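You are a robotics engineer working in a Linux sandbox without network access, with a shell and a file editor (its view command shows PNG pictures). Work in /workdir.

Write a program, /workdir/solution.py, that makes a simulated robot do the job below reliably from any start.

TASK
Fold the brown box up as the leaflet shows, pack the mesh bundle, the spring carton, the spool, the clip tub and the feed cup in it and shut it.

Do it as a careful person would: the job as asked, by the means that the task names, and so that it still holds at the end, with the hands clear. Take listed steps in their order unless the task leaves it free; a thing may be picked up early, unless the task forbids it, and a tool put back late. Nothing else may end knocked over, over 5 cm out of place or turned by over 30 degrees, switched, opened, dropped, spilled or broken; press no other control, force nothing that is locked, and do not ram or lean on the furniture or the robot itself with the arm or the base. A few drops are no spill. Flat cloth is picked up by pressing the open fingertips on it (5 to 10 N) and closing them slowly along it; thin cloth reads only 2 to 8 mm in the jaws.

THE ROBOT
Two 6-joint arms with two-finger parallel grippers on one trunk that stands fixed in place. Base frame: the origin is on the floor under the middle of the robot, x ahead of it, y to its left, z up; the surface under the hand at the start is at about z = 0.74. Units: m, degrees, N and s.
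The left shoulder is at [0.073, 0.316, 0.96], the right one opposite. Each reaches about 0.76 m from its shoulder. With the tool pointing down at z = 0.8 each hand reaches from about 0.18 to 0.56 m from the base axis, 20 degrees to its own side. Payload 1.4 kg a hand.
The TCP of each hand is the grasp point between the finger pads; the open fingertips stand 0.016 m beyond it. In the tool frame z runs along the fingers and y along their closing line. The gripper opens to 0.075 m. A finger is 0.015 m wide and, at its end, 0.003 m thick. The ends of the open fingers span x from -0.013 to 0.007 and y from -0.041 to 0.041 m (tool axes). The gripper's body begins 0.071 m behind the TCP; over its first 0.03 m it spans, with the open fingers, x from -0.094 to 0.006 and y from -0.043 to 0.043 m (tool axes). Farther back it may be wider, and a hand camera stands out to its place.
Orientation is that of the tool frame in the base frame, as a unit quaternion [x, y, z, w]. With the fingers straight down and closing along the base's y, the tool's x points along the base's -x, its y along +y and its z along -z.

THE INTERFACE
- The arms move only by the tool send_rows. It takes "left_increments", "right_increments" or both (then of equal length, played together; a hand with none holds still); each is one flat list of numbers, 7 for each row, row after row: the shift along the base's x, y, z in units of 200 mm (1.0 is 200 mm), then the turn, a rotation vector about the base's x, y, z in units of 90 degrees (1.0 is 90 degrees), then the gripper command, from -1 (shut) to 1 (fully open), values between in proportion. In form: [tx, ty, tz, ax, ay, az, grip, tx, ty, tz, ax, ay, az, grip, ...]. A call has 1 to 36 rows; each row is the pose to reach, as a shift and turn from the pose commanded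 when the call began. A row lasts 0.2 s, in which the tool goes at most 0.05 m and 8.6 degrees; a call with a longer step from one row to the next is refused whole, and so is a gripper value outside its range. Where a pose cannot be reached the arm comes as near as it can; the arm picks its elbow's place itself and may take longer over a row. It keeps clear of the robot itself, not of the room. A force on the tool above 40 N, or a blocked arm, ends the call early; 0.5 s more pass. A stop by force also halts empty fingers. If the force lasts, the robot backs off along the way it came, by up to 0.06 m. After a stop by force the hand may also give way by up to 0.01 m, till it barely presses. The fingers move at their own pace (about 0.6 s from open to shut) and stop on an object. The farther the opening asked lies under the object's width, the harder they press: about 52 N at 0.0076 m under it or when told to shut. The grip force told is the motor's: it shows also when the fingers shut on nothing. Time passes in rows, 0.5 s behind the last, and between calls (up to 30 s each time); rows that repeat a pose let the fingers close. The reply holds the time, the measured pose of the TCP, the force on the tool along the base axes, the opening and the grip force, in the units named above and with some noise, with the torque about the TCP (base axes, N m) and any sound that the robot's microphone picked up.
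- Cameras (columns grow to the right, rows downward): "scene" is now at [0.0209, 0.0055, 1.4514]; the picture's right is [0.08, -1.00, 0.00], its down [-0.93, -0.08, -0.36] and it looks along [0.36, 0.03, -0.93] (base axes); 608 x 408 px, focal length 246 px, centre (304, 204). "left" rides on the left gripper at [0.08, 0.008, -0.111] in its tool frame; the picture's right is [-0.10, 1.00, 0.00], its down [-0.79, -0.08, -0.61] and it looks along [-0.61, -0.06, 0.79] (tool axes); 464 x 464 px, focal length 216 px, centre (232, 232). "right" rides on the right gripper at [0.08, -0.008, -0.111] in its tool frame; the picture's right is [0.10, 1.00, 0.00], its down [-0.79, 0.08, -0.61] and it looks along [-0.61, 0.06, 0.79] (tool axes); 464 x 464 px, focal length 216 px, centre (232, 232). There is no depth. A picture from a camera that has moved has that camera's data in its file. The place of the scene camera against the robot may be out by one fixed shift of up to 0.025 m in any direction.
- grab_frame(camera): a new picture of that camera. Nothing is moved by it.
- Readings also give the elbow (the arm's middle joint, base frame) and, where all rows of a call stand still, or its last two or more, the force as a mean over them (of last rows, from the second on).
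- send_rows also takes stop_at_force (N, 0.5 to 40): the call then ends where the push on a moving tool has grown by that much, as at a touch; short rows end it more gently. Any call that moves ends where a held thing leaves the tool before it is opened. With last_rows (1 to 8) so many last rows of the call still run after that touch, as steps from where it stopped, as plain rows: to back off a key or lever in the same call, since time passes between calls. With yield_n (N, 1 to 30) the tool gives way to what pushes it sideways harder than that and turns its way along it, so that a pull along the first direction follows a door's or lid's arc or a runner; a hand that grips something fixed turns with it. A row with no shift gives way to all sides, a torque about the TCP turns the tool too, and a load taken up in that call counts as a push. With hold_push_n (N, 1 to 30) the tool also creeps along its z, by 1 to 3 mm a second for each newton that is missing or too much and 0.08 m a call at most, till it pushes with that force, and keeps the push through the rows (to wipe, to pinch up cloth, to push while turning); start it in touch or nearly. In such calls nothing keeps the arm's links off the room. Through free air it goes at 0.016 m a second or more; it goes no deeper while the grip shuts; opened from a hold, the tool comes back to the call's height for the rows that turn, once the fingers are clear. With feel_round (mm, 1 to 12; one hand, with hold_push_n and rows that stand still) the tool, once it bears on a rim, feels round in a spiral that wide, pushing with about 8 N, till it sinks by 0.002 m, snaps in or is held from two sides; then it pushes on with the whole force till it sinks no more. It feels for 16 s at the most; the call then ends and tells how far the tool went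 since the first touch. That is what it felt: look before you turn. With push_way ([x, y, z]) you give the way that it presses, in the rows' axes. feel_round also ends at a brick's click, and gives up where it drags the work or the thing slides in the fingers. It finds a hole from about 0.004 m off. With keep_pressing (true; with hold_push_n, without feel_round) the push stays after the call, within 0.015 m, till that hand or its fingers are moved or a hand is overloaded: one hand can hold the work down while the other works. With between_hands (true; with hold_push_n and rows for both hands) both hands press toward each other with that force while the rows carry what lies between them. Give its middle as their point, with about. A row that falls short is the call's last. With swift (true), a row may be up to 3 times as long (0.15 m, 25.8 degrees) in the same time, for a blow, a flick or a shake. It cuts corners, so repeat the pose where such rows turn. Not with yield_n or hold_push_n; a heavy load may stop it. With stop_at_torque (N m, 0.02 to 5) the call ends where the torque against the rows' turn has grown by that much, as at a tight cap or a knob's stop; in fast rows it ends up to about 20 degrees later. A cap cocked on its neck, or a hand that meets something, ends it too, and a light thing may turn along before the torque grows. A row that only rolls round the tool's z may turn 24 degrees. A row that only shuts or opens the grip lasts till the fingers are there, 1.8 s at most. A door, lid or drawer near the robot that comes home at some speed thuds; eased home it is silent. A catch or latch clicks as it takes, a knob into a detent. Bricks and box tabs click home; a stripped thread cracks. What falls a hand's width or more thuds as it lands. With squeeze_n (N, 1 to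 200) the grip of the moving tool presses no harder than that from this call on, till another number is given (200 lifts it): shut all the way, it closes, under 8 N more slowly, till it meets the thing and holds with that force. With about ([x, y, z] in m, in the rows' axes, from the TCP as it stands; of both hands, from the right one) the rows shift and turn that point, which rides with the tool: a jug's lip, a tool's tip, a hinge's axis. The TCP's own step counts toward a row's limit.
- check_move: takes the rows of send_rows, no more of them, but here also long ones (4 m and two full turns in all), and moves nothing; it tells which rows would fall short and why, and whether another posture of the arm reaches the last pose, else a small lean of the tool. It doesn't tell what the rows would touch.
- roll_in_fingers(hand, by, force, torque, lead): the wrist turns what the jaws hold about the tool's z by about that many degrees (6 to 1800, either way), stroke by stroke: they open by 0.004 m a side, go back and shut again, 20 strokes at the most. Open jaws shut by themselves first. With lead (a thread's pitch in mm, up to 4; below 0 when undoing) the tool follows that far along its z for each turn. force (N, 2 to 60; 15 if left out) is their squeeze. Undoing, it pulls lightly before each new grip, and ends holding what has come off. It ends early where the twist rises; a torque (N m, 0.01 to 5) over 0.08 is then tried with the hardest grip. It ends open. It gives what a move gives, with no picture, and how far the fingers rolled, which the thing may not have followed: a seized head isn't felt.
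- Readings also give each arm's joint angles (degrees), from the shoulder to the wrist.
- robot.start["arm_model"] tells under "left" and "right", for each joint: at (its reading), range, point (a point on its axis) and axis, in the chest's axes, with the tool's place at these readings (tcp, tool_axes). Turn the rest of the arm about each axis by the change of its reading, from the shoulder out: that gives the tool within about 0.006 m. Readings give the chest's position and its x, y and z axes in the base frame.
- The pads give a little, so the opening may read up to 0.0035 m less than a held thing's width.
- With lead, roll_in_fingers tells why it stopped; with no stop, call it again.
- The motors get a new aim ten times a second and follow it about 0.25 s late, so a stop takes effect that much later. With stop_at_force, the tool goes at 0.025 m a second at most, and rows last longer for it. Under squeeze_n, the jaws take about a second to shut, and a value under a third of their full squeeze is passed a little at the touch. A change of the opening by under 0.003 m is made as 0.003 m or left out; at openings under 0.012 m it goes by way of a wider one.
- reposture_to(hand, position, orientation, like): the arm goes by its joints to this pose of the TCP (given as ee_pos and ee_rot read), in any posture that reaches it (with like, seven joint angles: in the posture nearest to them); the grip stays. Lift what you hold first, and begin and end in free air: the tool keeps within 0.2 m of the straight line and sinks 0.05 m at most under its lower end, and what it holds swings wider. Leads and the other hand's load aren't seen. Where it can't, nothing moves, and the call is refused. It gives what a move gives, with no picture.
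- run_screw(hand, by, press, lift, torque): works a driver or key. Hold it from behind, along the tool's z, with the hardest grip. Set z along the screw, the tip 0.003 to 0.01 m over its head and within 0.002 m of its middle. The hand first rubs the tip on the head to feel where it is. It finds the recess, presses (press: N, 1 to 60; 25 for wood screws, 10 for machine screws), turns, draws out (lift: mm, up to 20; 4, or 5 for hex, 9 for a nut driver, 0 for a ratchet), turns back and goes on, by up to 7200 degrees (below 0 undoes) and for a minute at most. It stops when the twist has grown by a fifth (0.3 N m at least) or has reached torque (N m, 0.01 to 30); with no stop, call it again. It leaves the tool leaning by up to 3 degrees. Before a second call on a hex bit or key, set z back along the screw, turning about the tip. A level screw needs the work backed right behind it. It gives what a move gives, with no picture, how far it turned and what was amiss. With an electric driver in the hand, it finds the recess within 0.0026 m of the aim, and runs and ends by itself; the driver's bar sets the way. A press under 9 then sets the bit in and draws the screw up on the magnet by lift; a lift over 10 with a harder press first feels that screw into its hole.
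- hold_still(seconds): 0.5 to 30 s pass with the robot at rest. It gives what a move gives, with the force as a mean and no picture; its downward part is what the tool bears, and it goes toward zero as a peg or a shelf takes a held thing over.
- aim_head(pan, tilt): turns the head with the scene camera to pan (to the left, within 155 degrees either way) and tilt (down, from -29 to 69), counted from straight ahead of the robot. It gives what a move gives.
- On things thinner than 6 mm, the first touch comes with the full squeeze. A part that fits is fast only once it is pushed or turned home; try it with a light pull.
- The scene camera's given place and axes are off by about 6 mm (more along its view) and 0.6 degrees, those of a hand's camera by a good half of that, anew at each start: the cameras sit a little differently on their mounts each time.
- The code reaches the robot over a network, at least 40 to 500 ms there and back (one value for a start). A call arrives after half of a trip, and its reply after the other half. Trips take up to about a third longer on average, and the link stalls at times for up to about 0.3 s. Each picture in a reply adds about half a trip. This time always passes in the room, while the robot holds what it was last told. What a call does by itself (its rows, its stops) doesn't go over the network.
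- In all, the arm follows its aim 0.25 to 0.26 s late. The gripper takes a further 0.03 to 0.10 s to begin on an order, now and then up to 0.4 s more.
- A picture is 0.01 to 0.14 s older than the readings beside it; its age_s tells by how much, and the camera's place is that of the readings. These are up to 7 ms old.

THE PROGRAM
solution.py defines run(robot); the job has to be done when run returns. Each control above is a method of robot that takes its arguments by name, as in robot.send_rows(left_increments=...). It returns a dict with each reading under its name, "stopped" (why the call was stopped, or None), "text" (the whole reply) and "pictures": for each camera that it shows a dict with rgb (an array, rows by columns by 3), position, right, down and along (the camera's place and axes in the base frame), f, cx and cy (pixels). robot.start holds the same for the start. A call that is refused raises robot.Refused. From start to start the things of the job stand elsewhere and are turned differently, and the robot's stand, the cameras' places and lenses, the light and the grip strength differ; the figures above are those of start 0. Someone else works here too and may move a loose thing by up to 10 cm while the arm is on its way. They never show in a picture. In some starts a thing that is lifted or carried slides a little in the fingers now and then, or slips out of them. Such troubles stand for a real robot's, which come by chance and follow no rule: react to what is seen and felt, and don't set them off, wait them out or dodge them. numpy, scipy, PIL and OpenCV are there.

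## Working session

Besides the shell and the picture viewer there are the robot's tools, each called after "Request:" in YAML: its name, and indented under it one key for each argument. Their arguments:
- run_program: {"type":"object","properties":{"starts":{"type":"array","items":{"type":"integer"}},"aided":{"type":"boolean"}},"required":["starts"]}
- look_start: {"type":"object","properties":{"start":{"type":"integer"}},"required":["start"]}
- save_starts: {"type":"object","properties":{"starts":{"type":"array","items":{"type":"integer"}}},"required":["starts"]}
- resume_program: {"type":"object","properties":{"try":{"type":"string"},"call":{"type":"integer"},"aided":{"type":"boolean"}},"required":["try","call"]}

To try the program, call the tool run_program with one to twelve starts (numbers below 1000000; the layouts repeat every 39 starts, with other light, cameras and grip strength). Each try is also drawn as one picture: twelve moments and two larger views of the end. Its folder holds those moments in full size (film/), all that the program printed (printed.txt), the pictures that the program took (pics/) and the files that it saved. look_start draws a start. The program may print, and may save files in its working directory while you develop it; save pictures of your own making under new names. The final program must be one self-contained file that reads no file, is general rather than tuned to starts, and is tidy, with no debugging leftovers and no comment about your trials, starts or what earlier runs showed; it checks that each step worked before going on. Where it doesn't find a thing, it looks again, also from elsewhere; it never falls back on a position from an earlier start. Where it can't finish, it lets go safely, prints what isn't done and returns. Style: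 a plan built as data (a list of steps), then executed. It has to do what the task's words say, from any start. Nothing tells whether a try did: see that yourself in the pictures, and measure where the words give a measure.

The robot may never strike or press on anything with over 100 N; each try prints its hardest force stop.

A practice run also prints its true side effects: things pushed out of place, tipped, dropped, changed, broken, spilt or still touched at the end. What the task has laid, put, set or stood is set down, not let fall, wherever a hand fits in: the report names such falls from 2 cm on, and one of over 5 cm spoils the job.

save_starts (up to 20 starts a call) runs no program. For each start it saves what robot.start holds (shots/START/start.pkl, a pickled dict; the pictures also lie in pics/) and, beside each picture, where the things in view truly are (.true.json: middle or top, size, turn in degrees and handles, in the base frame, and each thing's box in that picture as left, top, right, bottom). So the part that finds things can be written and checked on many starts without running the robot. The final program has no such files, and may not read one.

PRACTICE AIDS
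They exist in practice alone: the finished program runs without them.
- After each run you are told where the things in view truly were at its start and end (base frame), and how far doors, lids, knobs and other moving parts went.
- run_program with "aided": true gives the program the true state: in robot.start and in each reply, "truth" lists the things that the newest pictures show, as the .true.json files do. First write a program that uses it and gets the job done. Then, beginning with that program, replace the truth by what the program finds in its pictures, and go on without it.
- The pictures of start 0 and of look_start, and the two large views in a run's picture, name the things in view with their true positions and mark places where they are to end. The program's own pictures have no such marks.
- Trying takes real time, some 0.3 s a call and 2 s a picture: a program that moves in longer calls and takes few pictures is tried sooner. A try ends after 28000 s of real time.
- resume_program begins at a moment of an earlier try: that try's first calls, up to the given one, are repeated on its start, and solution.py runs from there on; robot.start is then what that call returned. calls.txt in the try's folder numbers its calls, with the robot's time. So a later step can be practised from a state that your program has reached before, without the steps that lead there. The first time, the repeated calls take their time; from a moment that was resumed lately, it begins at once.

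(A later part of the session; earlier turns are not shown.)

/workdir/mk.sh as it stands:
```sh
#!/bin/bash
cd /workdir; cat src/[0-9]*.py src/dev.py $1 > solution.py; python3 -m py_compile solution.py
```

```bash
cd /workdir && cat src/30_moves.py src/35_handle.py
```

```text
# ---------------------------------------------------------------- common moves

HOME = {h: pose([0.21, 0.45 * SIDE[h], 0.99], DOWN) for h in HANDS}


def tool_at(tip, R):
    return pose(tip - R @ TIP, R)


def wrench_at(T, point, force):
    return np.r_[force, np.cross(point - apply(T, TIP), force)]


def hand_for(rig, y):
    """The hand on the side of the box's lid (y > 0) or of its front."""
    return 'left' if y * rig.box()[1, 1] > 0 else 'right'


def headroom(rig):
    """A height at which the fingertips pass over the box."""
    return max(0.085, 0.04 + max(corners[:, 2].max() for corners in panel_corners(rig.state[FOLDS])))


def park(rig, *hands):
    for h in hands:
        if np.linalg.norm(twist_to(rig.goal[h], HOME[h])) > 0.001:
            rig.travel(h, HOME[h], headroom(rig) if h == hand_for(rig, 1) else 0.1)


def withdraw(rig, h, far=0.08):
    """Take the load off a hand and draw it back along its fingers."""
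    T = rig.goal[h]
    rig.go(h, T, shifted(T, 0.006 * Z), shifted(T, 0.01 * Z - far * T[:3, 2]), loose=True)


def leaning(rig, y, lean):
    """The hand leaning toward the box's lid (y > 0) or front, with its camera toward the robot."""
    across = rig.box()[:3, 0]
    return rot(across, -lean * np.sign(y)) @ axes(-Z, -np.sign(across[0]) * across)


def bear_down(rig, h, T, opening, force):
    rig.travel(h, shifted(T, 0.012 * Z), 0.09, opening)
    rig.go(h, T, T, push=[np.zeros(3), -force * Z], step=0.006)


def pin_lid(rig):
    """Hold the flat lid down with the shut fingers."""
    bear_down(rig, hand_for(rig, 1), tool_at(apply(rig.box(), [0, 0.22, 0]), leaning(rig, 1, 35)), 0.0, 20)


def hold_base(rig, y, lean, force):
    """Hold the base down with the open fingers, leaning away from the other hand."""
    box = rig.box()
    R = box[:3, :3] @ rot(X, -lean * np.sign(y)) @ axes(-Z, np.sign(y) * Y)
    bear_down(rig, hand_for(rig, y), tool_at(apply(box, [0, y, 0]), R), 0.075, force)


def observe(rig, camera, *loose):
    """Bring the estimate of the box up to date; loose is as for fit_box."""
    rig.doubt(BOX, [0.003, 0.003, 0.02])
    rig.doubt(FOLDS, 0.03 * (rig.state[FOLDS] > 0.05))
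    rig.doubt([HINGE[name] for name, _, _ in loose], 0.5)
    shot = rig.look(camera)
    if not fit_box(rig, shot, loose):
        rig.doubt(BOX, [0.05, 0.05, 0.3])
        if not fit_box(rig, shot, loose, match_box(rig, shot, 0.13, np.arange(-40, 41, 2))):
            raise Failed('the box is not to be made out')


# ---------------------------------------------------------------- looking round

def find_blank(rig):
    """Move the arms out of view, and find the blank and the table's edge."""
    rig.follow({h: [HOME[h]] for h in HANDS}, step=0.04)
    rig.take(rig.robot.aim_head(pan=0, tilt=62))
    shot = rig.look('scene')
    rig.state[BOX] = 0.42, 0.05, 0
    rig.state[BOX] = match_box(rig, shot, 0.3, np.r_[-60:61:3, 120:241:3])
    if not fit_box(rig, shot):
        raise Failed('the blank is not to be made out')
    find_table(rig, shot)


def calibrate(rig, h):
    """Look at the blank from several sides, to learn where this hand truly is."""
    s, fitted = SIDE[h], 0
    rig.look(h)
    middle = np.r_[np.clip(rig.state[BOX][0], 0.35, 0.46), rig.state[BOX][1], TABLE]
    for shift, yaw, lean in (((-0.04, 0.06, 0.15), 45, (0, -10)), ((-0.03, 0.02, 0.08), 90, (-20, 0)), ((-0.05, -0.04, 0.08), 10, (-25, 0)),
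                             ((0, 0, 0.08), 50, (10, -25)), ((-0.05, 0.05, 0.07), 110, (0, 0))):
        T = pose(middle + np.multiply(shift, [1, s, 1]), turn(np.radians([lean[0] * s, lean[1], 0])) @ rot(Z, -s * yaw) @ DOWN)
        while rig.arm[h].room([T]) < 3 and T[0, 3] > 0.25:
            T = shifted(T, 0.01 * unit((rig.arm[h].points[0] - T[:3, 3]) * [1, 1, 0]))
        rig.travel(h, T, 0.07)
        shot = rig.look(h)
        fitted += fitted > 0 and fit_box(rig, shot) or fit_box(rig, shot, (), match_box(rig, shot, 0.12, np.arange(-12, 13, 1.5)))
    park(rig, h)
    if fitted < 4:
        observe(rig, 'scene')
        raise Failed('the %s hand does not see the blank well' % h)


def work_place(rig):
    """Where both hands can best work on the flat blank."""
    toward = 1 if np.cos(rig.state[BOX][2]) > 0 else -1
    return np.array([min(max(0.345, rig.edge + 0.103), rig.leaflet[0] - 0.172), -0.11 * toward, np.pi * (toward < 0)])


def packing_place(rig):
    return np.array([min(max(0.33, rig.edge + 0.078), work_place(rig)[0]), 0, work_place(rig)[2]])


def way_to(rig, place):
    """The box's places on a slide to this one; it turns about the middle of the blank."""
    start, middle = rig.state[BOX], np.array([0, 0.075, 0])
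    ends = apply(flat_pose(start), middle), apply(flat_pose(place), middle)
    yaws = start[2] + np.linspace(0, 1, 8) * ((place[2] - start[2] + np.pi) % (2 * np.pi) - np.pi)
    return [np.r_[(point - turn(yaw * Z) @ middle)[:2], yaw] for point, yaw in zip(np.linspace(*ends, 8), yaws)]


def is_at(rig, place, within=0.012):
    way = way_to(rig, place)
    return np.linalg.norm((way[-1] - way[0]) * [1, 1, 0.15]) < within


def slide_box(rig, where):
    """Slide the box under two fingertips to the place that where tells."""
    place = where(rig)
    if is_at(rig, place):
        return
    way = [flat_pose(p) for p in way_to(rig, place)]
    spots = [(x, y) for y in (0.03, 0.2, -0.02) for x in (0, 0.035, -0.035)]
    holds = [(h, tool_at(np.array([*spot, 0]), axes(-Z, [*polar(a), 0]))) for spot in spots for h in HANDS for a in range(0, 360, 45)
             if a % 180 == 0 or spot[0] == 0 or rig.angle('left side') < 5]
    h, hold = max(holds, key=lambda c: min(10, rig.arm[c[0]].room([B @ c[1] for B in way]), 500 * rig.clearance(c[0], [B @ c[1] for B in way])))
    park(rig, OTHER[h])
    rig.travel(h, shifted(way[0] @ hold, 0.06 * Z), headroom(rig), 0.07)
    observe(rig, h)
    way = [flat_pose(p) for p in way_to(rig, place)]
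    bear_down(rig, h, way[0] @ hold, 0.07, 11)
    hold, shift = inv(way[0]) @ rig.tool(h), (way[-1] @ hold)[:3, 3] - (way[0] @ hold)[:3, 3]
    push = -11 * Z + 2.3 * shift / max(0.005, np.linalg.norm(shift))
    rig.go(h, *[B @ hold for B in way[1:]], push=push, step=0.012, rest=2)
    for _ in range(3):
        miss = twist_to(rig.tool(h), way[-1] @ hold) * [1, 1, 0, 0, 0, 1]
        if np.linalg.norm(miss[:2]) > 0.004:
            rig.go(h, nudged(rig.goal[h], miss), push=push, step=0.006, rest=2)
    moved = rig.tool(h) @ inv(hold)
    rig.state[BOX] = moved[0, 3], moved[1, 3], np.arctan2(moved[1, 0], moved[0, 0])
    rig.go(h, rig.tool(h), push=-11 * Z, rest=0, step=0.006)
    withdraw(rig, h, 0.05)
    observe(rig, h)
    if not is_at(rig, place):
        raise Failed('the box did not follow')


# ---------------------------------------------------------------- handling the things

SEEN = 0.66         # how well a thing must show to be believed
PAD = np.array([0, 0, 0.008])
BERTHS = {'spring carton': (0.043, -0.036), 'mesh bundle': (-0.0385, -0.036),       # from the middle of the box, base axes
          'clip tub': (0.0535, 0.036), 'feed cup': (0.0, 0.036), 'spool': (-0.0535, 0.036)}


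def find_things(rig, names=THINGS):
    """Look for these things from the head, and with the hands for those that it does not show."""
    park(rig, *HANDS)
    views = [('scene', None)] + [(h, pose([x, SIDE[h] * y, 0.94], rot(Y, -15) @ DOWN)) for y in (0.42, 0.22) for x in (0.3, 0.45) for h in HANDS]
    missing = set(names)
    for camera, T in views:
        if T is not None:
            rig.travel(camera, T, 0.2)
        shot = rig.look(camera)
        for name in sorted(missing):
            place, shows = find_thing(rig, shot, THINGS[name], np.array([0.45, 0]), 0.68)
            if shows > SEEN:
                rig.places[name] = place
                missing.remove(name)
        if T is not None:
            park(rig, camera)
        if not missing:
            return
    raise Failed('not found: ' + ', '.join(sorted(missing)))


def floor_at(rig, place):
    return CARD if (abs(apply(inv(rig.box()), [*place[:2], TABLE])[:2]) < 0.085).all() else 0.0


def hand_at(place):
    return 'left' if place[1] > 0 else 'right'


def grasp_pose(rig, place, yaw, lean):
    """The hand round a thing, with its camera toward this yaw, leaning to the camera's side."""
    R = axes(-Z, [*polar(yaw), 0]) @ rot(Y, -lean)
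    return pose(np.r_[place[:2], TABLE + floor_at(rig, place) + 0.014 + 0.00006 * abs(lean)] - R @ PAD, R)


def finger_room(rig, thing, T, opening):
    """How far the open fingers stay from the other things."""
    fingers = apply(T, [(x, s * (opening / 2 + 0.004), 0) for x in (0.007, -0.008, -0.02) for s in (1, -1)])[:, :2]
    rims = [np.float32(THINGS[name].outline(place)[:, :2]) for name, place in rig.places.items() if name != thing.name]
    return min([0.02] + [-cv2.pointPolygonTest(rim, tuple(point), True) - 0.004 for rim in rims for point in fingers])


def best_grasp(rig, h, thing, place, leans=(0, 12, -12, 24, -24, 35, 44, 51), yaws=None):
    """The most upright grasp that leaves room: (ease, lean, yaw)."""
    if yaws is None:
        yaws = np.arange(0, 360, 15) if thing.round else np.degrees(place[2]) + np.array([0, 180])
    best = (-np.inf,)
    for lean in leans:
        for yaw in yaws:
            T = grasp_pose(rig, place, yaw, lean)
            path = [T, shifted(T, 0.06 * Z - 0.04 * T[:3, 2] * (lean > 30))]
            ease = min(10, rig.arm[h].room(path), 3 + 500 * rig.clearance(h, path), 1 + 1000 * finger_room(rig, thing, T, thing.width + 0.02))
            best = max(best, (ease - 0.01 * abs(rig.arm[h].posture(T)[0][5]), lean, yaw))
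        if best[0] > 2:
            break
    return best


def pick(rig, h, thing, height, leans):
    """Look at a thing from near and take it. Tells the lean of the grasp, and the hand's pose relative to the thing."""
    place, boxed = rig.places[thing.name], floor_at(rig, rig.places[thing.name]) > 0
    yaws = np.degrees(rig.state[BOX][2]) + np.array([0, 180]) if boxed and thing.round else None
    opening = min(0.075, thing.width + (0.012 if boxed else 0.026))
    for _ in range(3):
        ease, lean, yaw = best_grasp(rig, h, thing, place, leans, yaws)
        if ease < -8:
            raise Failed('no way to take the ' + thing.name)
        T = grasp_pose(rig, place, yaw, lean)
        rig.travel(h, shifted(T, 0.065 * Z - 0.04 * T[:3, 2] * (lean > 30)), height, 0.075)
        seen, shows = find_thing(rig, rig.look(h), thing, place, 0.13, floor_at(rig, place))
        if shows < SEEN:
            find_things(rig, [thing.name])
            seen = rig.places[thing.name]
        turned = (seen[2] - place[2] + np.pi / 2) % np.pi - np.pi / 2
        near = shows >= SEEN and np.linalg.norm(seen[:2] - place[:2]) < 0.02 and abs(turned) < 0.3
        place = rig.places[thing.name] = seen
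        if near:
            break
    else:
        raise Failed('the %s is not to be made out' % thing.name)
    yaw += np.degrees(turned)
    T = grasp_pose(rig, place, yaw, lean)
    rig.go(h, shifted(T, 0.04 * Z), T, grip=opening, step=0.012)
    rig.settle(h, 0.002)
    rig.go(h, T, grip=0.0, squeeze_n=thing.squeeze, rest=7)
    hold = inv(flat_pose([*place[:2], np.radians(yaw)])) @ shifted(rig.tool(h), -floor_at(rig, place) * Z)
    hold[1, 3] = 0
    if not holds(rig, h, thing):
        release(rig, h, 0.075)
        raise Failed('the %s is not in the fingers' % thing.name)
    return lean, hold


def holds(rig, h, thing):
    return -0.009 < rig.width(h) - thing.width < 0.006


def release(rig, h, opening):
    T = rig.goal[h]
    rig.go(h, T, grip=opening, rest=2, squeeze_n=200, loose=True)
    rig.go(h, shifted(T, 0.045 * Z), shifted(T, 0.075 * Z), grip=[opening, 0.075], step=0.012, loose=True)


def carry(rig, h, thing, hold, place, height):
    rig.travel(h, shifted(flat_pose(place) @ hold, 0.06 * Z), height, step=0.03)
    if not holds(rig, h, thing):
        rig.go(h, rig.goal[h], grip=0.075, squeeze_n=200, loose=True)
        find_things(rig, [thing.name])
        raise Failed('the %s slipped out' % thing.name)


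def set_down(rig, h, thing, hold, place):
    T = shifted(flat_pose(place) @ hold, floor_at(rig, place) * Z)
    rig.go(h, shifted(T, 0.048 * Z), step=0.012, loose=True)
    rig.settle(h, 0.0015)
    rig.go(h, shifted(T, 0.01 * Z), T, push=[np.zeros(3), -2 * Z], step=0.008, loose=True)
    rig.go(h, rig.tool(h), rest=0, loose=True)
    release(rig, h, thing.width + 0.009)
    seen, shows = find_thing(rig, rig.look(h), thing, place, 0.06, floor_at(rig, place))
    rig.places[thing.name] = seen
    if shows < SEEN:
        find_things(rig, [thing.name])


def in_the_way(rig, thing, place, margin=0.0):
    """Whether a thing would be in the way of the blank or the hands."""
    work, rim = work_place(rig), thing.outline(place)
    zone = rim[:, 0].max() > packing_place(rig)[0] - 0.17 - margin and rim[:, 0].min() < work[0] + 0.17 + margin
    swept = [abs(apply(inv(flat_pose(p)), rim)[:, :2] - [0, 0.075]) for p in way_to(rig, work)]
    return zone and abs(rim[:, 1]).min() < 0.355 + margin or any((r < np.array([0.15, 0.265]) + margin).all(1).any() for r in swept)


def spare_spot(rig, h, thing, leans):
    """A free spot at the side, from which the thing can be taken with the hand upright."""
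    points, _, bare = bare_table(rig, rig.look('scene'))
    free = cv2.distanceTransform((bare & (points[..., 0] > max(0.2, rig.edge))).astype('u1'), cv2.DIST_L2, 5) * 0.004
    spots = points[::3, ::3][(free[::3, ::3] > thing.radius + 0.008) & (SIDE[h] * points[::3, ::3, 1] > 0.25)][:, :2]
    for name, place in rig.places.items():
        if name != thing.name:
            spots = spots[np.linalg.norm(spots - place[:2], axis=1) > thing.radius + THINGS[name].radius + 0.015]
    for spot in sorted(spots, key=lambda spot: np.linalg.norm((spot - [0.42, 0.38 * SIDE[h]]) * [0.6, 1])):
        place = np.r_[spot, np.pi]
        if not in_the_way(rig, thing, place, 0.008) and all(best_grasp(rig, h, thing, place, [lean], [180])[0] > 4 for lean in leans):
            return place
    raise Failed('no spot for the ' + thing.name)


def is_ready(rig, name):
    thing, place = THINGS[name], rig.places[name]
    return not in_the_way(rig, thing, place) and best_grasp(rig, hand_at(place), thing, place, [0])[0] > 1


def put_aside(rig, name):
    """Move a thing that is in the way, or awkward to take, to a spot at the side."""
    if is_ready(rig, name):
        return
    thing, h = THINGS[name], hand_at(rig.places[name])
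    park(rig, h)
    lean = best_grasp(rig, h, thing, rig.places[name])[1]
    spot = spare_spot(rig, h, thing, {0, lean})
    _, hold = pick(rig, h, thing, 0.1, [lean])
    carry(rig, h, thing, hold, spot, 0.075)
    set_down(rig, h, thing, hold, spot)
    if not is_ready(rig, name):
        raise Failed('the %s is still in the way' % name)


def berth(rig, name):
    """Where a thing goes in the box."""
    box = rig.box()
    way = np.sign(box[0, 0])
    return np.r_[apply(box, [way * BERTHS[name][0], way * BERTHS[name][1] + 0.0035, 0])[:2], rig.state[BOX][2] + np.pi * (way > 0)]


def is_packed(rig, name):
    rim = apply(inv(rig.box()), THINGS[name].outline(rig.places[name]))
    miss = abs(rig.places[name] - berth(rig, name))
    return abs(rim[:, 0]).max() < 0.0835 and -0.072 < rim[:, 1].min() and rim[:, 1].max() < 0.08 and miss[0] < 0.006 and miss[1] < 0.01


def pack(rig, name):
    thing, h = THINGS[name], 'right' if name in ('spring carton', 'feed cup') else 'left'
    park(rig, OTHER[h])
    height = headroom(rig) + 0.01 if h == hand_for(rig, 1) else 0.09
    _, hold = pick(rig, h, thing, height, [0])
    carry(rig, h, thing, hold, berth(rig, name), height)
    observe(rig, h)
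    set_down(rig, h, thing, hold, berth(rig, name))
    if not is_packed(rig, name):
        raise Failed('the %s is not in its place' % name)
```

```bash
cd /workdir && cat src/40_fold.py src/45_ears.py src/50_front.py
```

```text
# ---------------------------------------------------------------- folding

PRESS = 25          # newtons on the finger that holds the blank down
GRIP = 4700         # newtons a metre of asked opening
NAIL = 0.0025       # thickness of a fingertip
STEEP = 61          # degrees between panel and closing line from which the panel's edge slides on a finger


def outer_face(fold, radius):
    """A point on the underside of a folded panel, outward and upward from the top of its crease."""
    return radius * polar(fold) + CARD / 2 * (polar(fold - 90) - [0, 1])


class Straddle:
    """One hand astride a crease that lies on the table: its inner finger holds the blank down
    while its outer finger works the panel."""

    def __init__(self, rig, name, along=0.0):
        self.rig, self.name, self.panel, self.along, self.drift = rig, name, PANELS[name], along, 0.0
        self.length, choices = self.panel.length, []
        for self.hand in HANDS:
            for self.way in (1, -1):
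                self.aim_at(0.02)
                path = [self.pose(lean, 0.045) for lean in (0, 20, 40)]
                choices.append((rig.arm[self.hand].room(path), self.hand, self.way))
        _, self.hand, self.way = max(choices)

    def aim_at(self, inside):
        """Choose the inner fingertip's place, so far inside the crease."""
        box = self.rig.box()
        self.out, self.axis = box[:3, :3] @ self.panel.out, box[:3, :3] @ self.panel.axis
        self.anchor = apply(box, self.panel.crease) - (inside + self.drift) * self.out + self.along * self.way * self.axis
        self.upright = axes(-Z, self.way * self.axis) @ rot(Y, -4)

    def pose(self, lean, opening, height=0.0):
        """The hand leaning inward, with its inner fingertip over the anchor."""
        R = rot(self.axis, lean) @ self.upright
        return pose(self.anchor + height * Z + self.reach(lean, opening / 2) - R @ TIP, R)

    def reach(self, lean, distance):
        return distance * rot(self.axis, lean) @ self.out

    def press(self, lean, opening, force, moment=0.0):
        return np.r_[-force * Z, np.cross(self.reach(lean, opening / 2), force * Z) + moment * self.axis]

    def look(self):
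        """How far the panel is folded."""
        observe(self.rig, self.hand, (self.name, 0, 100))
        return self.rig.angle(self.name)

    def hover(self):
        park(self.rig, OTHER[self.hand])
        self.aim_at(0.02)
        self.rig.travel(self.hand, self.pose(0, 0.06, 0.058), 0.085, 0.075)

    def land(self, inside, opening, within):
        """Set one fingertip on the blank and one on the table. Tells the lean that this takes."""
        rig, h, lean = self.rig, self.hand, -np.degrees(CARD / opening)
        for again in range(3):
            if again:
                rig.go(h, shifted(rig.goal[h], 0.01 * Z))
            self.aim_at(inside)
            rig.go(h, self.pose(lean, opening, max(0.008, apply(rig.goal[h], TIP)[2] - TABLE)), self.pose(lean, opening, 0.008), grip=opening)
            rig.settle(h)
            rig.go(h, *[self.pose(lean, opening)] * 2, push=[np.zeros(3), -18 * Z], step=0.004)
            tip = apply(rig.tool(h), TIP) - self.reach(lean, opening / 2)
            miss = (tip - self.anchor) @ self.out - self.drift
            self.anchor, self.upright = tip, rot(self.axis, -lean) @ rig.tool(h)[:3, :3]
            self.drift += 0.8 * miss
            if abs(miss) < within:
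                break
        rig.go(h, self.pose(lean, opening), push=self.press(lean, opening, PRESS), rest=0)
        return lean

    def find_edge(self, lean, span, beyond, squeeze):
        """Close the jaws on the panel's edge."""
        rig, h = self.rig, self.hand
        rig.go(h, self.pose(lean, span), push=self.press(lean, span, PRESS + 3), grip=span - beyond, squeeze_n=squeeze, rest=5, loose=True)
        return rig.width(h)

    def play(self, steps):
        """Go through (lean, opening, squeeze, moment, force) steps with the inner finger pressed down."""
        self.rig.go(self.hand, *[self.pose(*s[:2]) for s in steps], grip=[s[1] - s[2] for s in steps],
                    push=[self.press(s[0], s[1], s[4], s[3]) for s in steps], step=0.02, rest=2, loose=True, squeeze_n=200)

    def let_go(self, lean, opening):
        """Open the jaws and stand the hand up with the blank still held; then lift it a little."""
        rig, h = self.rig, self.hand
        steps = [(lean, width) for width in np.linspace(rig.width(h), opening, 4)[1:]] + [(lean / 2, opening), (0, opening)]
        self.play([(*step, 0, 0, 15) for step in steps])
        rig.go(h, rig.goal[h], shifted(rig.goal[h], 0.012 * Z))

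    def stroke(self, angle, target, exactly=None):
        """Lean the hand and close its jaws in step, so that the panel's edge rides on one spot of the
        outer finger. If the panel gets steep enough that way, push it on over to the target."""
        rig, h, length = self.rig, self.hand, self.length
        edge = outer_face(angle, length)
        inside = min(0.067 - edge[0], length + 0.006, 0.0075 + 0.0015 * max(0, angle - 4))
        inside = inside if exactly is None else 0.007
        wide = min(0.075, inside + edge[0] + 0.01)
        first = self.land(inside, wide, 0.003 + 0.0001 * angle) - 0.6 * (angle < 4)
        if exactly is not None:
            self.anchor, inside = self.anchor + (inside - exactly) * self.out, exactly
            span = inside + edge[0]
            rig.go(h, self.pose(first, span), push=self.press(first, span, 7), rest=0)
            rig.go(h, self.pose(first, span), push=self.press(first, span, 7), grip=span - 0.001, rest=4, loose=True)
            self.anchor = apply(rig.tool(h), TIP) - self.reach(first, rig.width(h) / 2)
            rig.go(h, self.pose(first, span), push=self.press(first, span, 20), rest=0)
        most = max([28] + [lean for lean in (32, 36, 40) if rig.arm[h].room([self.pose(lean, length)]) > 8])
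        span = self.find_edge(first, inside + edge[0] - 0.001, 0.013 if angle < 25 else 0.009, 23 if angle < 25 else 12)
        if rig.reply[h + '_grasp_force'] < 7 and angle > 30:
            edge = outer_face(np.degrees(np.arccos((span - inside) / length)), length)
        heel = np.array([span - edge[0] + NAIL, 0])
        steps, asked = [], span - rig.reply[h + '_grasp_force'] / GRIP
        for lean in np.r_[first, np.arange(0, most + 1, 1.6)]:
            rise = edge[1] + heel[0] * (polar(lean)[1] - polar(first)[1]) + CARD / 2 * polar(lean)[0]
            fold = lean + np.degrees(np.arcsin(min(1, rise / length)) + CARD / 2 / length)
            opening = (outer_face(fold, length) + heel) @ polar(lean) - NAIL
            while opening - asked < np.interp(fold - lean, [8, 15, 45], [0.0028, 0.0023, 0.001]) - 0.00004 * lean:
                asked -= 0.0031
            steps.append((lean, opening, opening - asked, 0.15 * (lean > first), PRESS + 2 - 0.13 * lean))
            if fold - lean > STEEP:
                break
        if fold - lean > STEEP:
            radius = 0.62 * length
            slope = [fold, max(125, fold + 1)], [lean, min(most, bearing(outer_face(125, radius) + heel))]
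            for fold in np.linspace(fold, target, 16)[1:]:
                tip = outer_face(fold, radius) + heel
                lean = np.interp(fold, *slope) if fold < 125 else min(most, bearing(tip))
                if fold - lean < 90:
                    opening = (outer_face(fold, length) + heel) @ polar(lean)
                else:
                    opening = tip @ polar(fold - 90) / (polar(lean) @ polar(fold - 90))
                steps.append((lean, opening - NAIL, 0.0, 0.12, PRESS + 2 - 0.13 * lean))
        self.play(steps)
        self.let_go(max(lean, 20), 0.075 if fold > 100 else wide)

    def press_over(self, angle, target):
        """Close the jaws over a standing panel and bear down on it with the outer finger."""
        length, radius = self.length, 0.77 * self.length
        inside = min(0.068 - outer_face(angle, length)[0], 0.054)
        self.land(inside, 0.075, 0.004)
        heel = np.array([(apply(self.rig.box(), self.panel.crease) - self.anchor) @ self.out + NAIL, 0])
        steps, most = [], bearing(outer_face(125, radius) + heel)
        for fold in np.r_[np.arange(angle + 6, min(target, 125), 7), np.arange(125, target + 1, 4)]:
            tip = outer_face(fold, radius) + heel
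            lean = np.interp(fold, [angle, 115], [0, most]) if fold < 125 else bearing(tip)
            if fold - lean < 90:
                opening = (outer_face(fold, length) + heel) @ polar(lean)
            else:
                opening = tip @ polar(fold - 90) / (polar(lean) @ polar(fold - 90))
            steps.append((lean, opening - NAIL, np.interp(fold, [125, 145], [0.001, 0.002]), np.interp(fold, [115, 128, 145], [0.1, 0, -0.35]),
                          np.interp(fold, [120, 140], [20, 27])))
        self.play(steps)
        self.let_go(min(25, lean), 0.075)


def fold_panel(rig, name, rest, steep, wind, over):
    """Fold a panel over until it stands at rest degrees by itself: by strokes that end at wind degrees at most,
    and, once it is steep, by pressing it to over degrees."""
    grip = Straddle(rig, name)
    grip.hover()
    angle, pressed = grip.look(), 0
    for _ in range(9):
        if angle >= rest - 2 * pressed:
            break
        if angle < steep:
            grip.stroke(angle, wind)
        else:
            grip.press_over(angle, over + 2 * pressed)
            pressed += 1
        angle = grip.look()
    withdraw(rig, grip.hand, 0.06)
    if angle < rest - 6:
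        raise Failed('the %s stands at %d degrees' % (name, angle))


def break_inner_crease(rig):
    """Start the fold between the front wall's top and the inner wall, while the hand has room for it."""
    grip = Straddle(rig, 'inner wall', 0.022)
    grip.hover()
    angle = grip.look()
    for _ in range(6):
        if angle >= 21:
            break
        grip.stroke(angle, 90, 0.001)
        angle = grip.look()
    withdraw(rig, grip.hand, 0.06)
    if angle < 18:
        raise Failed('the inner wall stays flat')


def straighten_side(rig, name):
    """Press a side up again that has sagged."""
    grip = Straddle(rig, name)
    grip.hover()
    grip.press_over(grip.look(), 98)
    angle = grip.look()
    withdraw(rig, grip.hand, 0.06)
    if angle < 74:
        raise Failed('the %s stands at %d degrees' % (name, angle))


def sweep_ear(rig, h, name, target, height):
    """Sweep an ear inward with the shut fingers."""
    panel = PANELS[name]
    sense = -np.sign(panel.crease[0] * panel.out[1])

    def arc(lean, yaw):
        box = rig.box()
        hinge, out = apply(box, [np.sign(panel.crease[0]) * 0.0925, panel.crease[1], height]), box[:3, :3] @ panel.out
        rays = [rot(Z, -sense * fold) @ out for fold in np.linspace(rig.angle(name) - 24, target - 7, 12)]
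        R = rot(np.cross(hinge - rig.arm[h].points[0], Z), lean)
        return [tool_at(hinge + 0.036 * ray, R @ rot(ray, -12 * sense * (lean == 0)) @ rot(Z, yaw) @ axes(-Z, -out)) for ray in rays]
    way = max([(lean, yaw) for lean in (0, 12, 22) for yaw in (0, 25, -25, 50, -50, 75, -75)], key=lambda way: rig.ease(h, arc(*way)))
    rig.travel(h, shifted(arc(*way)[0], (0.06 - height) * Z), 0.085, 0.0)
    observe(rig, h, (name, -10, 110))
    path = arc(*way)
    rig.go(h, shifted(path[0], (0.06 - height) * Z), path[0])
    rig.force_along(h, path[1:] + path[-1:], 0.0, TIP, most=5)
    rig.go(h, *path[-2:-7:-2], shifted(path[-6], (0.075 - height) * Z))
    rig.go(h, rig.goal[h], grip=0.075, rest=2)
    rig.expect({name: 80})
    observe(rig, h, (name, -10, 110))


def fold_ears(rig, end, rest, target, height):
    """Hold the lid down and turn both ears at one end of the box inward."""
    h, names = hand_for(rig, -1), [side + ' ' + end + ' ear' for side in HANDS]
    park(rig, h)
    pin_lid(rig)
    for name in names:
        for more in (0, 6, 10):
            if rig.angle(name) < rest:
                sweep_ear(rig, h, name, target + more, height)
    withdraw(rig, OTHER[h])
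    if min(map(rig.angle, names)) < rest - 3:
        raise Failed('the %s ears spring back' % end)


class End:
    """The hand that works on the chain of three panels at the box's front or back, with its camera toward the robot."""

    def __init__(self, rig, y, names):
        self.rig, self.hand, self.y, self.names = rig, hand_for(rig, y), y, names

    @property
    def out(self):
        return self.y * self.rig.box()[:3, 1]

    @property
    def axis(self):
        return self.y * self.rig.box()[:3, 0]

    @property
    def upright(self):
        return leaning(self.rig, self.y, 0)

    def frames(self, *angles):
        """The three panels' frames at these folds."""
        folds, index = self.rig.state[FOLDS].copy(), [NAMES.index(name) for name in self.names]
        folds[np.subtract(index, 1)] = np.radians(angles)
        return self.rig.box() @ panel_frames(folds)[index]

    def tool(self, tip, lean, aside=0.0):
        """The hand leaning inward, with the middle between its fingertips so far outward from a point."""
        R = rot(self.axis, lean)
        return tool_at(tip + aside * R @ self.out, R @ self.upright)

    def pinch(self, where, opening, *loose):
        """Look, then go over a panel's free edge to the pose that where tells, and shut the jaws."""
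        rig, h = self.rig, self.hand
        rig.travel(h, shifted(where(), -0.045 * where()[:3, 2]), 0.1, 0.06)
        observe(rig, h, *loose)
        T = where()
        rig.go(h, shifted(T, -0.04 * T[:3, 2]), T, grip=opening, step=0.012)
        rig.settle(h)
        rig.go(h, T, grip=0.0, rest=4)

    def play(self, steps):
        for T, opening, push in steps:
            self.rig.go(self.hand, T, grip=opening, push=push, step=0.01, loose=True)


class Front(End):
    def __init__(self, rig):
        super().__init__(rig, -1, ('front wall', 'wall top', 'inner wall'))

    def crease(self):
        """Pinch the inner wall, press its crease on the table and turn it far over."""
        rig, h = self.rig, self.hand

        def step(fold):
            frame, aside = self.frames(0, rig.angle('wall top'), fold - rig.angle('wall top'))[2], 0.027 * self.upright[:, 0]
            T = self.tool(apply(frame, [0, -0.156, CARD / 2]) + aside, fold - 90)
            push = wrench_at(T, apply(frame, PANELS['inner wall'].crease) + aside, -18 * Z)
            return T, 0.0, push + np.r_[0, 0, 0, 0.17 * self.axis * (fold > 43)]

        def first():
            return max(42, rig.angle('wall top') + rig.angle('inner wall'))
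        self.pinch(lambda: step(first())[0], 0.028, ('inner wall', 0, 90))
        steps = [step(fold) for fold in np.linspace(first(), 132, 9)]
        self.play(steps + [(step(98)[0], 0.0, np.zeros(6)), (step(87)[0], 0.03, np.zeros(6))])
        rig.go(h, shifted(rig.goal[h], 0.06 * Z), shifted(rig.goal[h], 0.065 * Z), grip=[0.03, 0.075], rest=2)
        observe(rig, h, ('inner wall', 0, 100))

    def lift(self):
        """Pinch the inner wall and lift the front wall by it."""
        rig, h = self.rig, self.hand

        def step(wall):
            top, rise = rig.angle('wall top'), rig.angle('wall top') + rig.angle('inner wall') - 90
            lean = np.interp(wall, [0, 46], [rise, min(16, rise + 46)])
            frames = self.frames(wall, top, lean + 90 - wall - top)
            T = self.tool(apply(frames[2], [0, -0.156, CARD / 2]), lean)
            return T, 0.0, wrench_at(T, apply(frames[2], PANELS['inner wall'].crease), 4.5 * frames[0][:3, 2] * (wall > 0))
        self.pinch(lambda: step(rig.angle('front wall'))[0], 0.03)
        steps = [step(wall) for wall in np.linspace(rig.angle('front wall'), 46, 6)]
        self.play(steps + [(step(28)[0], 0.0, np.zeros(6)), (step(28)[0], 0.045, np.zeros(6))])
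        rig.go(h, shifted(rig.goal[h], 0.05 * Z), shifted(rig.goal[h], 0.06 * Z), grip=[0.045, 0.075], rest=2)
        observe(rig, h, ('front wall', 0, 50))

    def roll(self):
        """Push the front wall up with one finger, and roll the inner wall over it with the other."""
        rig, h = self.rig, self.hand
        line, steps, aside = self.upright.T @ self.out, [], 0.05 * self.upright[:, 0]
        for wall in np.r_[np.arange(rig.angle('front wall') - 4, 86, 7), 89]:
            outer = apply(self.frames(wall, 0, 0)[0], [0, np.interp(wall, [30, 80], [-0.1235, -0.117]), -0.002]) + aside
            steps.append((self.tool(outer, np.interp(wall, [35, 80], [-48, -62]), -0.0375), 0.075))
        steps += [(self.tool(outer, -62, -w / 2), w) for w in (0.068, 0.061, 0.054, 0.047)]
        for inner in np.arange(54, 178, 8):
            top = 1.8 * max(0, inner - 135)
            tip = apply(self.frames(89, top, inner - top)[2], [0, -0.165, -0.001]) + aside
            lean = min(-2, -np.degrees(np.arctan2((tip - outer)[2], (outer - tip) @ self.out)))
            opening = (outer - tip) @ self.out / np.cos(np.radians(lean))
            steps.append((self.tool(tip, lean, opening / 2), opening))
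        path, grips = zip(*steps)
        rig.travel(h, shifted(path[0], 0.04 * self.out + 0.012 * Z), 0.12, 0.075)
        rig.go(h, path[0], step=0.01)
        rig.force_along(h, path[1:], grips[1:], [TIP + w / 2 * line for w in grips[1:]])
        for opening in (0.009, 0.006, 0.003):
            rig.go(h, rig.goal[h], grip=opening, rest=3, loose=True)

    def seat(self):
        """Clamp the doubled wall low down, and press its top with the edge of the gripper's body till the tabs click."""
        rig, h, heard = self.rig, self.hand, self.rig.clicks

        def at(height, opening, pitch):
            T = self.tool(apply(rig.box(), [0, -0.0885, height]) + 0.05 * self.upright[:, 0], 0, -opening / 2)
            return about(apply(T, TIP), T[:3, 1], pitch) @ T
        rig.go(h, at(0.033, 0.01, 0), grip=0.008, loose=True)
        for opening, height, pitch in ((0.013, 0.028, 3), (0.016, 0.02, 6), (0.019, 0.012, 9), (0.019, 0.012, 12)):
            rig.go(h, at(height, opening, pitch), grip=opening, push=-5 * Z, step=0.005, loose=True)
        for opening in (0.012, 0.005, 0.0085):
            rig.go(h, at(0.012, max(opening, 0.01), 12), grip=opening, push=-4 * Z, step=0.005, rest=3, loose=True)
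        for pitch, force in ((18, 4), (22, 4), (26, 4), (28, 10), (28, 16), (28, 22), (28, 28), (30, 31)):
            if rig.clicks < heard + 2:
                T = at(0.012, 0.01, pitch)
                rig.go(h, T, push=wrench_at(T, apply(T, [-0.094, 0, -0.071]), -force * Z), step=0.01, rest=2, loose=True)
        T = at(0.014, 0.01, 15)
        rig.go(h, T, step=0.01, loose=True)
        rig.go(h, T, shifted(T, 0.06 * Z), shifted(T, 0.07 * Z), grip=[0.03, 0.03, 0.075], step=0.015, rest=2, loose=True)


def crease_inner_wall(rig):
    pin_lid(rig)
    Front(rig).crease()
    withdraw(rig, hand_for(rig, 1))
    if rig.angle('inner wall') < 58:
        raise Failed('the inner wall springs back')


def raise_front(rig):
    hold_base(rig, 0.04, 33, 23)
    for _ in range(3):
        if rig.angle('front wall') < 14:
            Front(rig).lift()
    if rig.angle('front wall') < 14:
        raise Failed('the front wall stays flat')


def lock_front(rig):
    if not rig.push[hand_for(rig, 1)].any():
        hold_base(rig, 0.04, 33, 23)
    front, heard = Front(rig), rig.clicks
    front.roll()
    front.seat()
    locked = {'front wall': 89.4, 'wall top': 79.5, 'inner wall': 99.5, 'left side': 88.5, 'right side': 88.5, 'left front ear': 90, 'right front ear': 90}
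    rig.expect(locked if rig.clicks > heard else {'front wall': 50, 'wall top': 25, 'inner wall': 72})
    observe(rig, front.hand, ('front wall', 20, 92))
    withdraw(rig, OTHER[front.hand])
    if rig.angle('front wall') < 85:
        raise Failed('the tabs have not caught')
```

```bash
cd /workdir && cat src/60_lid.py src/70_plan.py src/dev.py
```

```text
class Lid(End):
    def __init__(self, rig):
        super().__init__(rig, 1, ('back wall', 'lid', 'lid flap'))

    def lift(self):
        """Pinch the flap and lift the lid by it, far enough to start the back wall's crease."""
        rig, h = self.rig, self.hand

        def at(rise):
            lid = min(0.4 * rise, 11)
            return self.tool(apply(self.frames(rise - lid, lid, rig.angle('lid flap'))[2], [0, 0.305, CARD / 2]),
                             rise + rig.angle('lid flap') - 90 - min(3, 0.1 * rise))
        self.pinch(lambda: at(rig.angle('back wall') + rig.angle('lid')), 0.03)
        path = [at(rise) for rise in np.linspace(rig.angle('back wall') + rig.angle('lid'), 44, 9)]
        path = [T for T in path if rig.arm[h].room([T]) > 0]
        rig.go(h, *path[1:], push=[1.5 * -T[:3, 2] for T in path[1:]], step=0.015, rest=2, loose=True)
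        rig.go(h, *path[-2:2:-1], step=0.015, rest=0, loose=True)
        rig.go(h, path[3], grip=0.03, rest=3, loose=True)
        withdraw(rig, h, 0.05)

    def behind(self, wall, lid, along, lean):
        """The shut fingers on the lid's outer face, so far from its crease."""
        return self.tool(apply(self.frames(wall, lid, 90)[1], [0, 0.1297 + along, -0.003]), lean)

    def push_up(self):
        """Get under the lid's end. Tells the way on from there till the back wall stands."""
        rig, first = self.rig, self.rig.angle('back wall') - 4
        path = [self.behind(wall, np.interp(wall, [first, 90], [rig.angle('lid'), 4]), 0.14, np.interp(wall, [40, 90], [-60, -50]))
                for wall in np.linspace(max(2, first), 90, 10)]
        rig.travel(self.hand, shifted(path[0], 0.04 * self.out), headroom(rig), 0.0)
        rig.go(self.hand, path[0], step=0.012)
        return path[1:]

    def stand(self):
        path = self.push_up() + [self.behind(90, 10, 0.14, -48)]
        self.rig.go(self.hand, *path, step=0.02, rest=2)
        self.rig.go(self.hand, *path[-2:0:-1], shifted(path[1], 0.05 * self.out), step=0.02)

    def shut(self):
        """Pin the front wall, bring the lid over, tuck its flap in and press it home."""
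        rig, h, other = self.rig, self.hand, OTHER[self.hand]

        def finger(y, z):
            return tool_at(apply(rig.box(), [0, y, z]), leaning(rig, -1, 38))
        rig.travel(other, finger(-0.083, 0.075), 0.1, 0.0)
        observe(rig, other)
        rig.go(other, finger(-0.0825, 0.054), step=0.012)
        rig.settle(other)
        rig.go(other, *[finger(-0.0825, 0.046)] * 2, push=[np.zeros(3), -16 * Z], step=0.004)
        if apply(rig.tool(other), TIP)[2] < TABLE + 0.034:
            raise Failed('the finger missed the front wall')
        path = self.push_up() + [self.behind(90, lid, np.interp(lid, [0, 45, 76], [0.14, 0.135, 0.115]), np.interp(lid, [0, 76], [-50, -40]))
                                 for lid in np.linspace(10, 70, 10)]
        rig.force_along(h, path, 0.0, TIP, most=4)
        rig.go(other, rig.goal[other], finger(-0.09, 0.058), step=0.01)
        rig.go(h, self.behind(90, 78, 0.115, -40), push=-3 * Z, step=0.005)
        rig.go(other, finger(-0.068, 0.056), step=0.004)
        rig.go(h, self.behind(90, 83, 0.115, -40), push=-4 * Z, step=0.005)
        rig.go(other, finger(-0.11, 0.07), step=0.01)
        for force in (4, 10):
            rig.go(h, self.behind(90, 90, 0.115, -40), push=-force * Z, step=0.005)
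        sunk = apply(rig.tool(h), TIP)[2] < TABLE + 0.051
        rig.go(h, rig.goal[h], shifted(rig.goal[h], 0.02 * Z), step=0.006)
        rig.go(h, *(path[-6::-3] if not sunk else [shifted(rig.goal[h], 0.06 * Z)]))
        rig.expect({'back wall': 90, 'lid': 91} if sunk else {'back wall': 45, 'lid': 40})


def raise_back(rig):
    """Crease the back wall and leave it and the lid half raised."""
    lid = Lid(rig)
    hold_base(rig, -0.03, 25, 18)
    for act in (Lid.lift, Lid.lift, Lid.stand):
        if rig.angle('back wall') + 0.8 * rig.angle('lid') < (25 if act is Lid.stand else 4):
            act(lid)
            rig.expect({'back wall': 38 if act is Lid.stand else 10})
            park(rig, lid.hand)
            rig.doubt([HINGE['lid']], 0.1)
            observe(rig, 'scene', ('back wall', 0, 60))
    withdraw(rig, OTHER[lid.hand])
    if rig.angle('back wall') < 25:
        raise Failed('the back wall stays down')


def shut_lid(rig):
    park(rig, *HANDS)
    Lid(rig).shut()
    park(rig, *HANDS)
    observe(rig, 'scene', ('back wall', 20, 92), ('lid', 0, 95))
    if min(rig.angle('back wall'), rig.angle('lid')) < 86:
        raise Failed('the lid is not down')


# ---------------------------------------------------------------- the plan

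PLAN = [
    ('find the blank', find_blank),
    *[('calibrate the %s hand' % h, calibrate, h) for h in HANDS],
    ('find the things', find_things),
    *[('get the %s out of the way' % name, put_aside, name) for name in THINGS],
    ('square the blank', slide_box, work_place),
    ('start the inner wall\'s crease', break_inner_crease),
    *[('fold the %s side up' % h, fold_panel, h + ' side', 83, 58, 132, 153) for h in HANDS],
    ('square the blank', slide_box, work_place),
    ('turn the front ears in', fold_ears, 'front', 77, 160, 0.008),
    ('crease the inner wall', crease_inner_wall),
    *[('straighten the %s side' % h, straighten_side, h + ' side') for h in HANDS],
    ('raise the front wall', raise_front),
    ('roll the inner wall over and lock its tabs', lock_front),
    ('square the box', slide_box, work_place),
    ('turn the back ears in', fold_ears, 'back', 85, 165, 0.026),
    *[('fold the %s' % name, fold_panel, name, 83, 38, 165, 165) for name in ('left lid wing', 'right lid wing', 'lid flap')],
    ('bring the box between the hands', slide_box, packing_place),
    ('raise the back wall', raise_back),
    *[('pack the %s' % name, pack, name) for name in BERTHS],
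    ('shut the lid', shut_lid)]
TRIES = 4


def let_go(rig):
    """Free both hands from whatever they touch and take them out of the way."""
    for h in sorted(HANDS, key=lambda h: rig.push[h].any()):
        if rig.goal[h][2, 3] < TABLE + 0.2:
            opening = min(0.075, rig.width(h) + 0.025) if rig.reply[h + '_grasp_force'] > 3 and rig.width(h) > 0.0015 else rig.width(h)
            rig.go(h, rig.goal[h], grip=opening, squeeze_n=200, rest=2, loose=True)
            rig.go(h, shifted(rig.goal[h], 0.06 * Z), step=0.015, loose=True)
    park(rig, *HANDS)


def execute(rig, plan):
    for k, (text, action, *arguments) in enumerate(plan):
        for attempt in range(TRIES):
            try:
                if attempt:
                    let_go(rig)
                    if rig.places:
                        observe(rig, 'scene')
                action(rig, *arguments)
                break
            except (Failed, rig.robot.Refused) as trouble:
                print('%s: %s' % (text, trouble))
        else:
            let_go(rig)
            print('Not done: ' + '; '.join(step[0] for step in plan[k:]))
            return


def run(robot):
    execute(Rig(robot), PLAN)


import pickle, sys, os, time, glob, traceback
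np.set_printoptions(precision=1, suppress=True, linewidth=200)
TRACE = False; RESCUE = True; DUMP = True
_LOG = open('log.txt', 'w')
def log(*a):
    __import__('builtins').print(*a, file=_LOG, flush=True)
def print(*a):
    log('  PRINT', *a)
def short(k): return ''.join(w[0] for w in k.split()).upper() if k != 'lid flap' else 'FL'
class Counted:
    def __init__(s, robot, n=0): s._r = robot; s.n = n; s.truth = {}; s.start = robot.start; s.Refused = robot.Refused; s.t = 0; s.pics = 0
    def __getattr__(s, k):
        f = getattr(s._r, k)
        def g(**kw):
            s.n += 1; s.pics += k == 'grab_frame'
            r = f(**kw); s.t = r.get('time_s', s.t)
            if 'truth' in r: s.truth = {t['name'].replace('brown box ', ''): t for t in r['truth']}
            extra = [l for l in r['text'].split('\n') if not l.startswith(('left_', 'right_', 'chest', 'head', 'time_s', 'stops so far', 'left joints allow', 'you aimed', 'right joints allow'))]
            if extra and k != 'grab_frame': log('   !', s.n, k, str(extra)[:170], '|', str(r.get('stopped'))[:40])
            return r
        return g
def save(rig, tag):
    pickle.dump(({k: v for k, v in rig.__dict__.items() if k not in ('arm', 'robot', 'tracker')}, {h: a.__dict__ for h, a in rig.arm.items()}, rig.robot.n), open(f'cp_{tag}.pkl', 'wb'))
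def revive(d, arms):
    rig = Rig.__new__(Rig); rig.__dict__.update(d); rig.arm = {}
    for h in HANDS: rig.arm[h] = Arm.__new__(Arm); rig.arm[h].__dict__.update(arms[h])
    return rig
def load(robot, run, tag):
    d, arms, n = pickle.load(open(sorted(glob.glob(f'/workdir/runs/{run}*/cp_{tag}.pkl'))[-1], 'rb'))
    rig = revive(d, arms); rig.robot = Counted(robot, n)
    return rig
def true_state(T):
    a, b = [], []
    for k in ('front wall', 'back wall', 'left side', 'right side'):
        if k in T: a.append(PANELS[k].crease[:2]); b.append(T[k]['pivot'][:2])
    P = None
    if 'brown box' in T:
        a.append([0, 0]); b.append(T['brown box']['centre'][:2]); a = np.array(a) @ [1, 1j]; b = np.array(b) @ [1, 1j]
        yaw = np.angle(((b - b.mean()) * np.conj(a - a.mean())).sum() + 0.01 * np.exp(1j * np.radians(T['brown box']['yaw'])))
        c = b.mean() - a.mean() * np.exp(1j * yaw); P = np.array([c.real, c.imag, yaw])
    return P, {k: t['now'] for k, t in T.items() if 'now' in t}
_fit = fit_box
def fit_box(rig, shot, loose=(), start=None):
    if DUMP:
        pic = shot.picture; pickle.dump(({k: v for k, v in rig.__dict__.items() if k not in ('arm', 'robot', 'tracker', 'reply')}, {h: a.__dict__ for h, a in rig.arm.items()},
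                     shot.name, pic, loose, start, rig.robot.truth), open(f'ob_{rig.robot.n:04d}.pkl', 'wb'))
    ok = _fit(rig, shot, loose, start); P, ang = true_state(rig.robot.truth); names = [n for n, _, _ in loose]
    off = '' if P is None else ' '.join(f'{v:.0f}' for v in np.r_[(rig.state[BOX] - P)[:2] * 1000]) + f' {(np.degrees(rig.state[32] - P[2]) + 180) % 360 - 180:.1f}'
    rig.told = getattr(rig, 'told', {})
    show = [k for k in HINGE if k in names or k in ang and (abs(ang[k] - rig.angle(k)) > 3.5 or abs(ang[k] - rig.told.get(k, 0)) > 2.5)]
    rig.told.update({k: ang[k] for k in show if k in ang})
    log(f'  {rig.robot.n} {shot.name[0]}', '' if ok else 'NOFIT', *rig.quality, f'({rig.state[30]*1000:.0f} {rig.state[31]*1000:.0f} {np.degrees(rig.state[32]):.0f})', f'e[{off}]',
        *[f'{short(k)}={rig.angle(k):.0f}' + (f'/{ang[k]:.0f}' if k in ang else '') for k in show])
    if RESCUE:
        for k in ang:
            if abs(ang[k] - rig.angle(k)) > 6: rig.expect({k: ang[k]})
    return ok
_look = Rig.look
def look(rig, name):
    pic = rig.robot.grab_frame(camera=name)['pictures'][name]; shot = Shot(rig, name, pic); shot.picture = pic
    return shot
Rig.look = look
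_find = find_thing
def find_thing(rig, shot, thing, centre, reach, floor=0.0):
    p, q = _find(rig, shot, thing, centre, reach, floor)
    if reach > 0.04:
        t = rig.robot.truth.get(thing.name)
        log(f'  {rig.robot.n} {shot.name[0]} {thing.name[:6]} q{q:.2f}', np.round(p[:2] * 1000).astype(int), '' if t is None else f"e{np.round((p[:2] - t['centre'][:2]) * 1000).astype(int)}" + ('' if thing.round else f" {(np.degrees(p[2]) - t['yaw'] + 90) % 180 - 90:.0f}") + (f" tilt {t['tilt']}" if t.get('tilt') else ''))
    return p, q
_send = Rig.send
def send(rig, aims, grips, **kw):
    try: _send(rig, aims, grips, **kw)
    finally:
        if TRACE:
            for h in aims: trace(rig, h)
Rig.send = send
def trace(rig, h, tag=''):
    g = rig.width(h); T = inv(rig.box()) @ rig.tool(h); _, ang = true_state(rig.robot.truth)
    a, b = (apply(T, TIP + [0, s * g / 2, 0]) * 1000 for s in (1, -1)); rig.told = getattr(rig, 'told', {})
    new = {k: v for k, v in ang.items() if abs(v - rig.told.get(k, 0)) > 1.5}; rig.told.update(new)
    log('   ', rig.robot.n, tag, h[0], a, *([b] if g > .001 else []), 'g', round(g * 1000, 1), round(rig.reply[h + '_grasp_force']), 'roll', round(np.degrees(np.arcsin(T[2, 1]))), 'F', np.round(rig.box()[:3, :3].T @ rig.force(h)).astype(int), *[f'{short(k)}={v:.0f}' for k, v in new.items()])
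def dev_run(robot, first=0, last=99, run=None):
    rig = load(robot, run, first) if run else Rig(Counted(robot))
    def wrap(k, text, action):
        def f(rig, *a):
            if getattr(rig, 'at_step', -1) != k or k == first and not hasattr(f, 'x'):
                f.x = 1; rig.at_step = k; save(rig, k); log(f'#{k} {text} @{rig.robot.n} t{rig.robot.t:.0f}')
            action(rig, *a)
        return f
    try: execute(rig, [(t, wrap(k, t, act), *a) for k, (t, act, *a) in enumerate(PLAN) if first <= k <= last])
    except Exception: log(traceback.format_exc()[-900:])
    save(rig, last + 1); log(f'#end @{rig.robot.n} t{rig.robot.t:.0f} pics {rig.robot.pics}')
```

```bash
cd /workdir && echo 'def run(robot): dev_run(robot, 0, 9)' > e.py && ./mk.sh e.py
```

```text
(no output)
```

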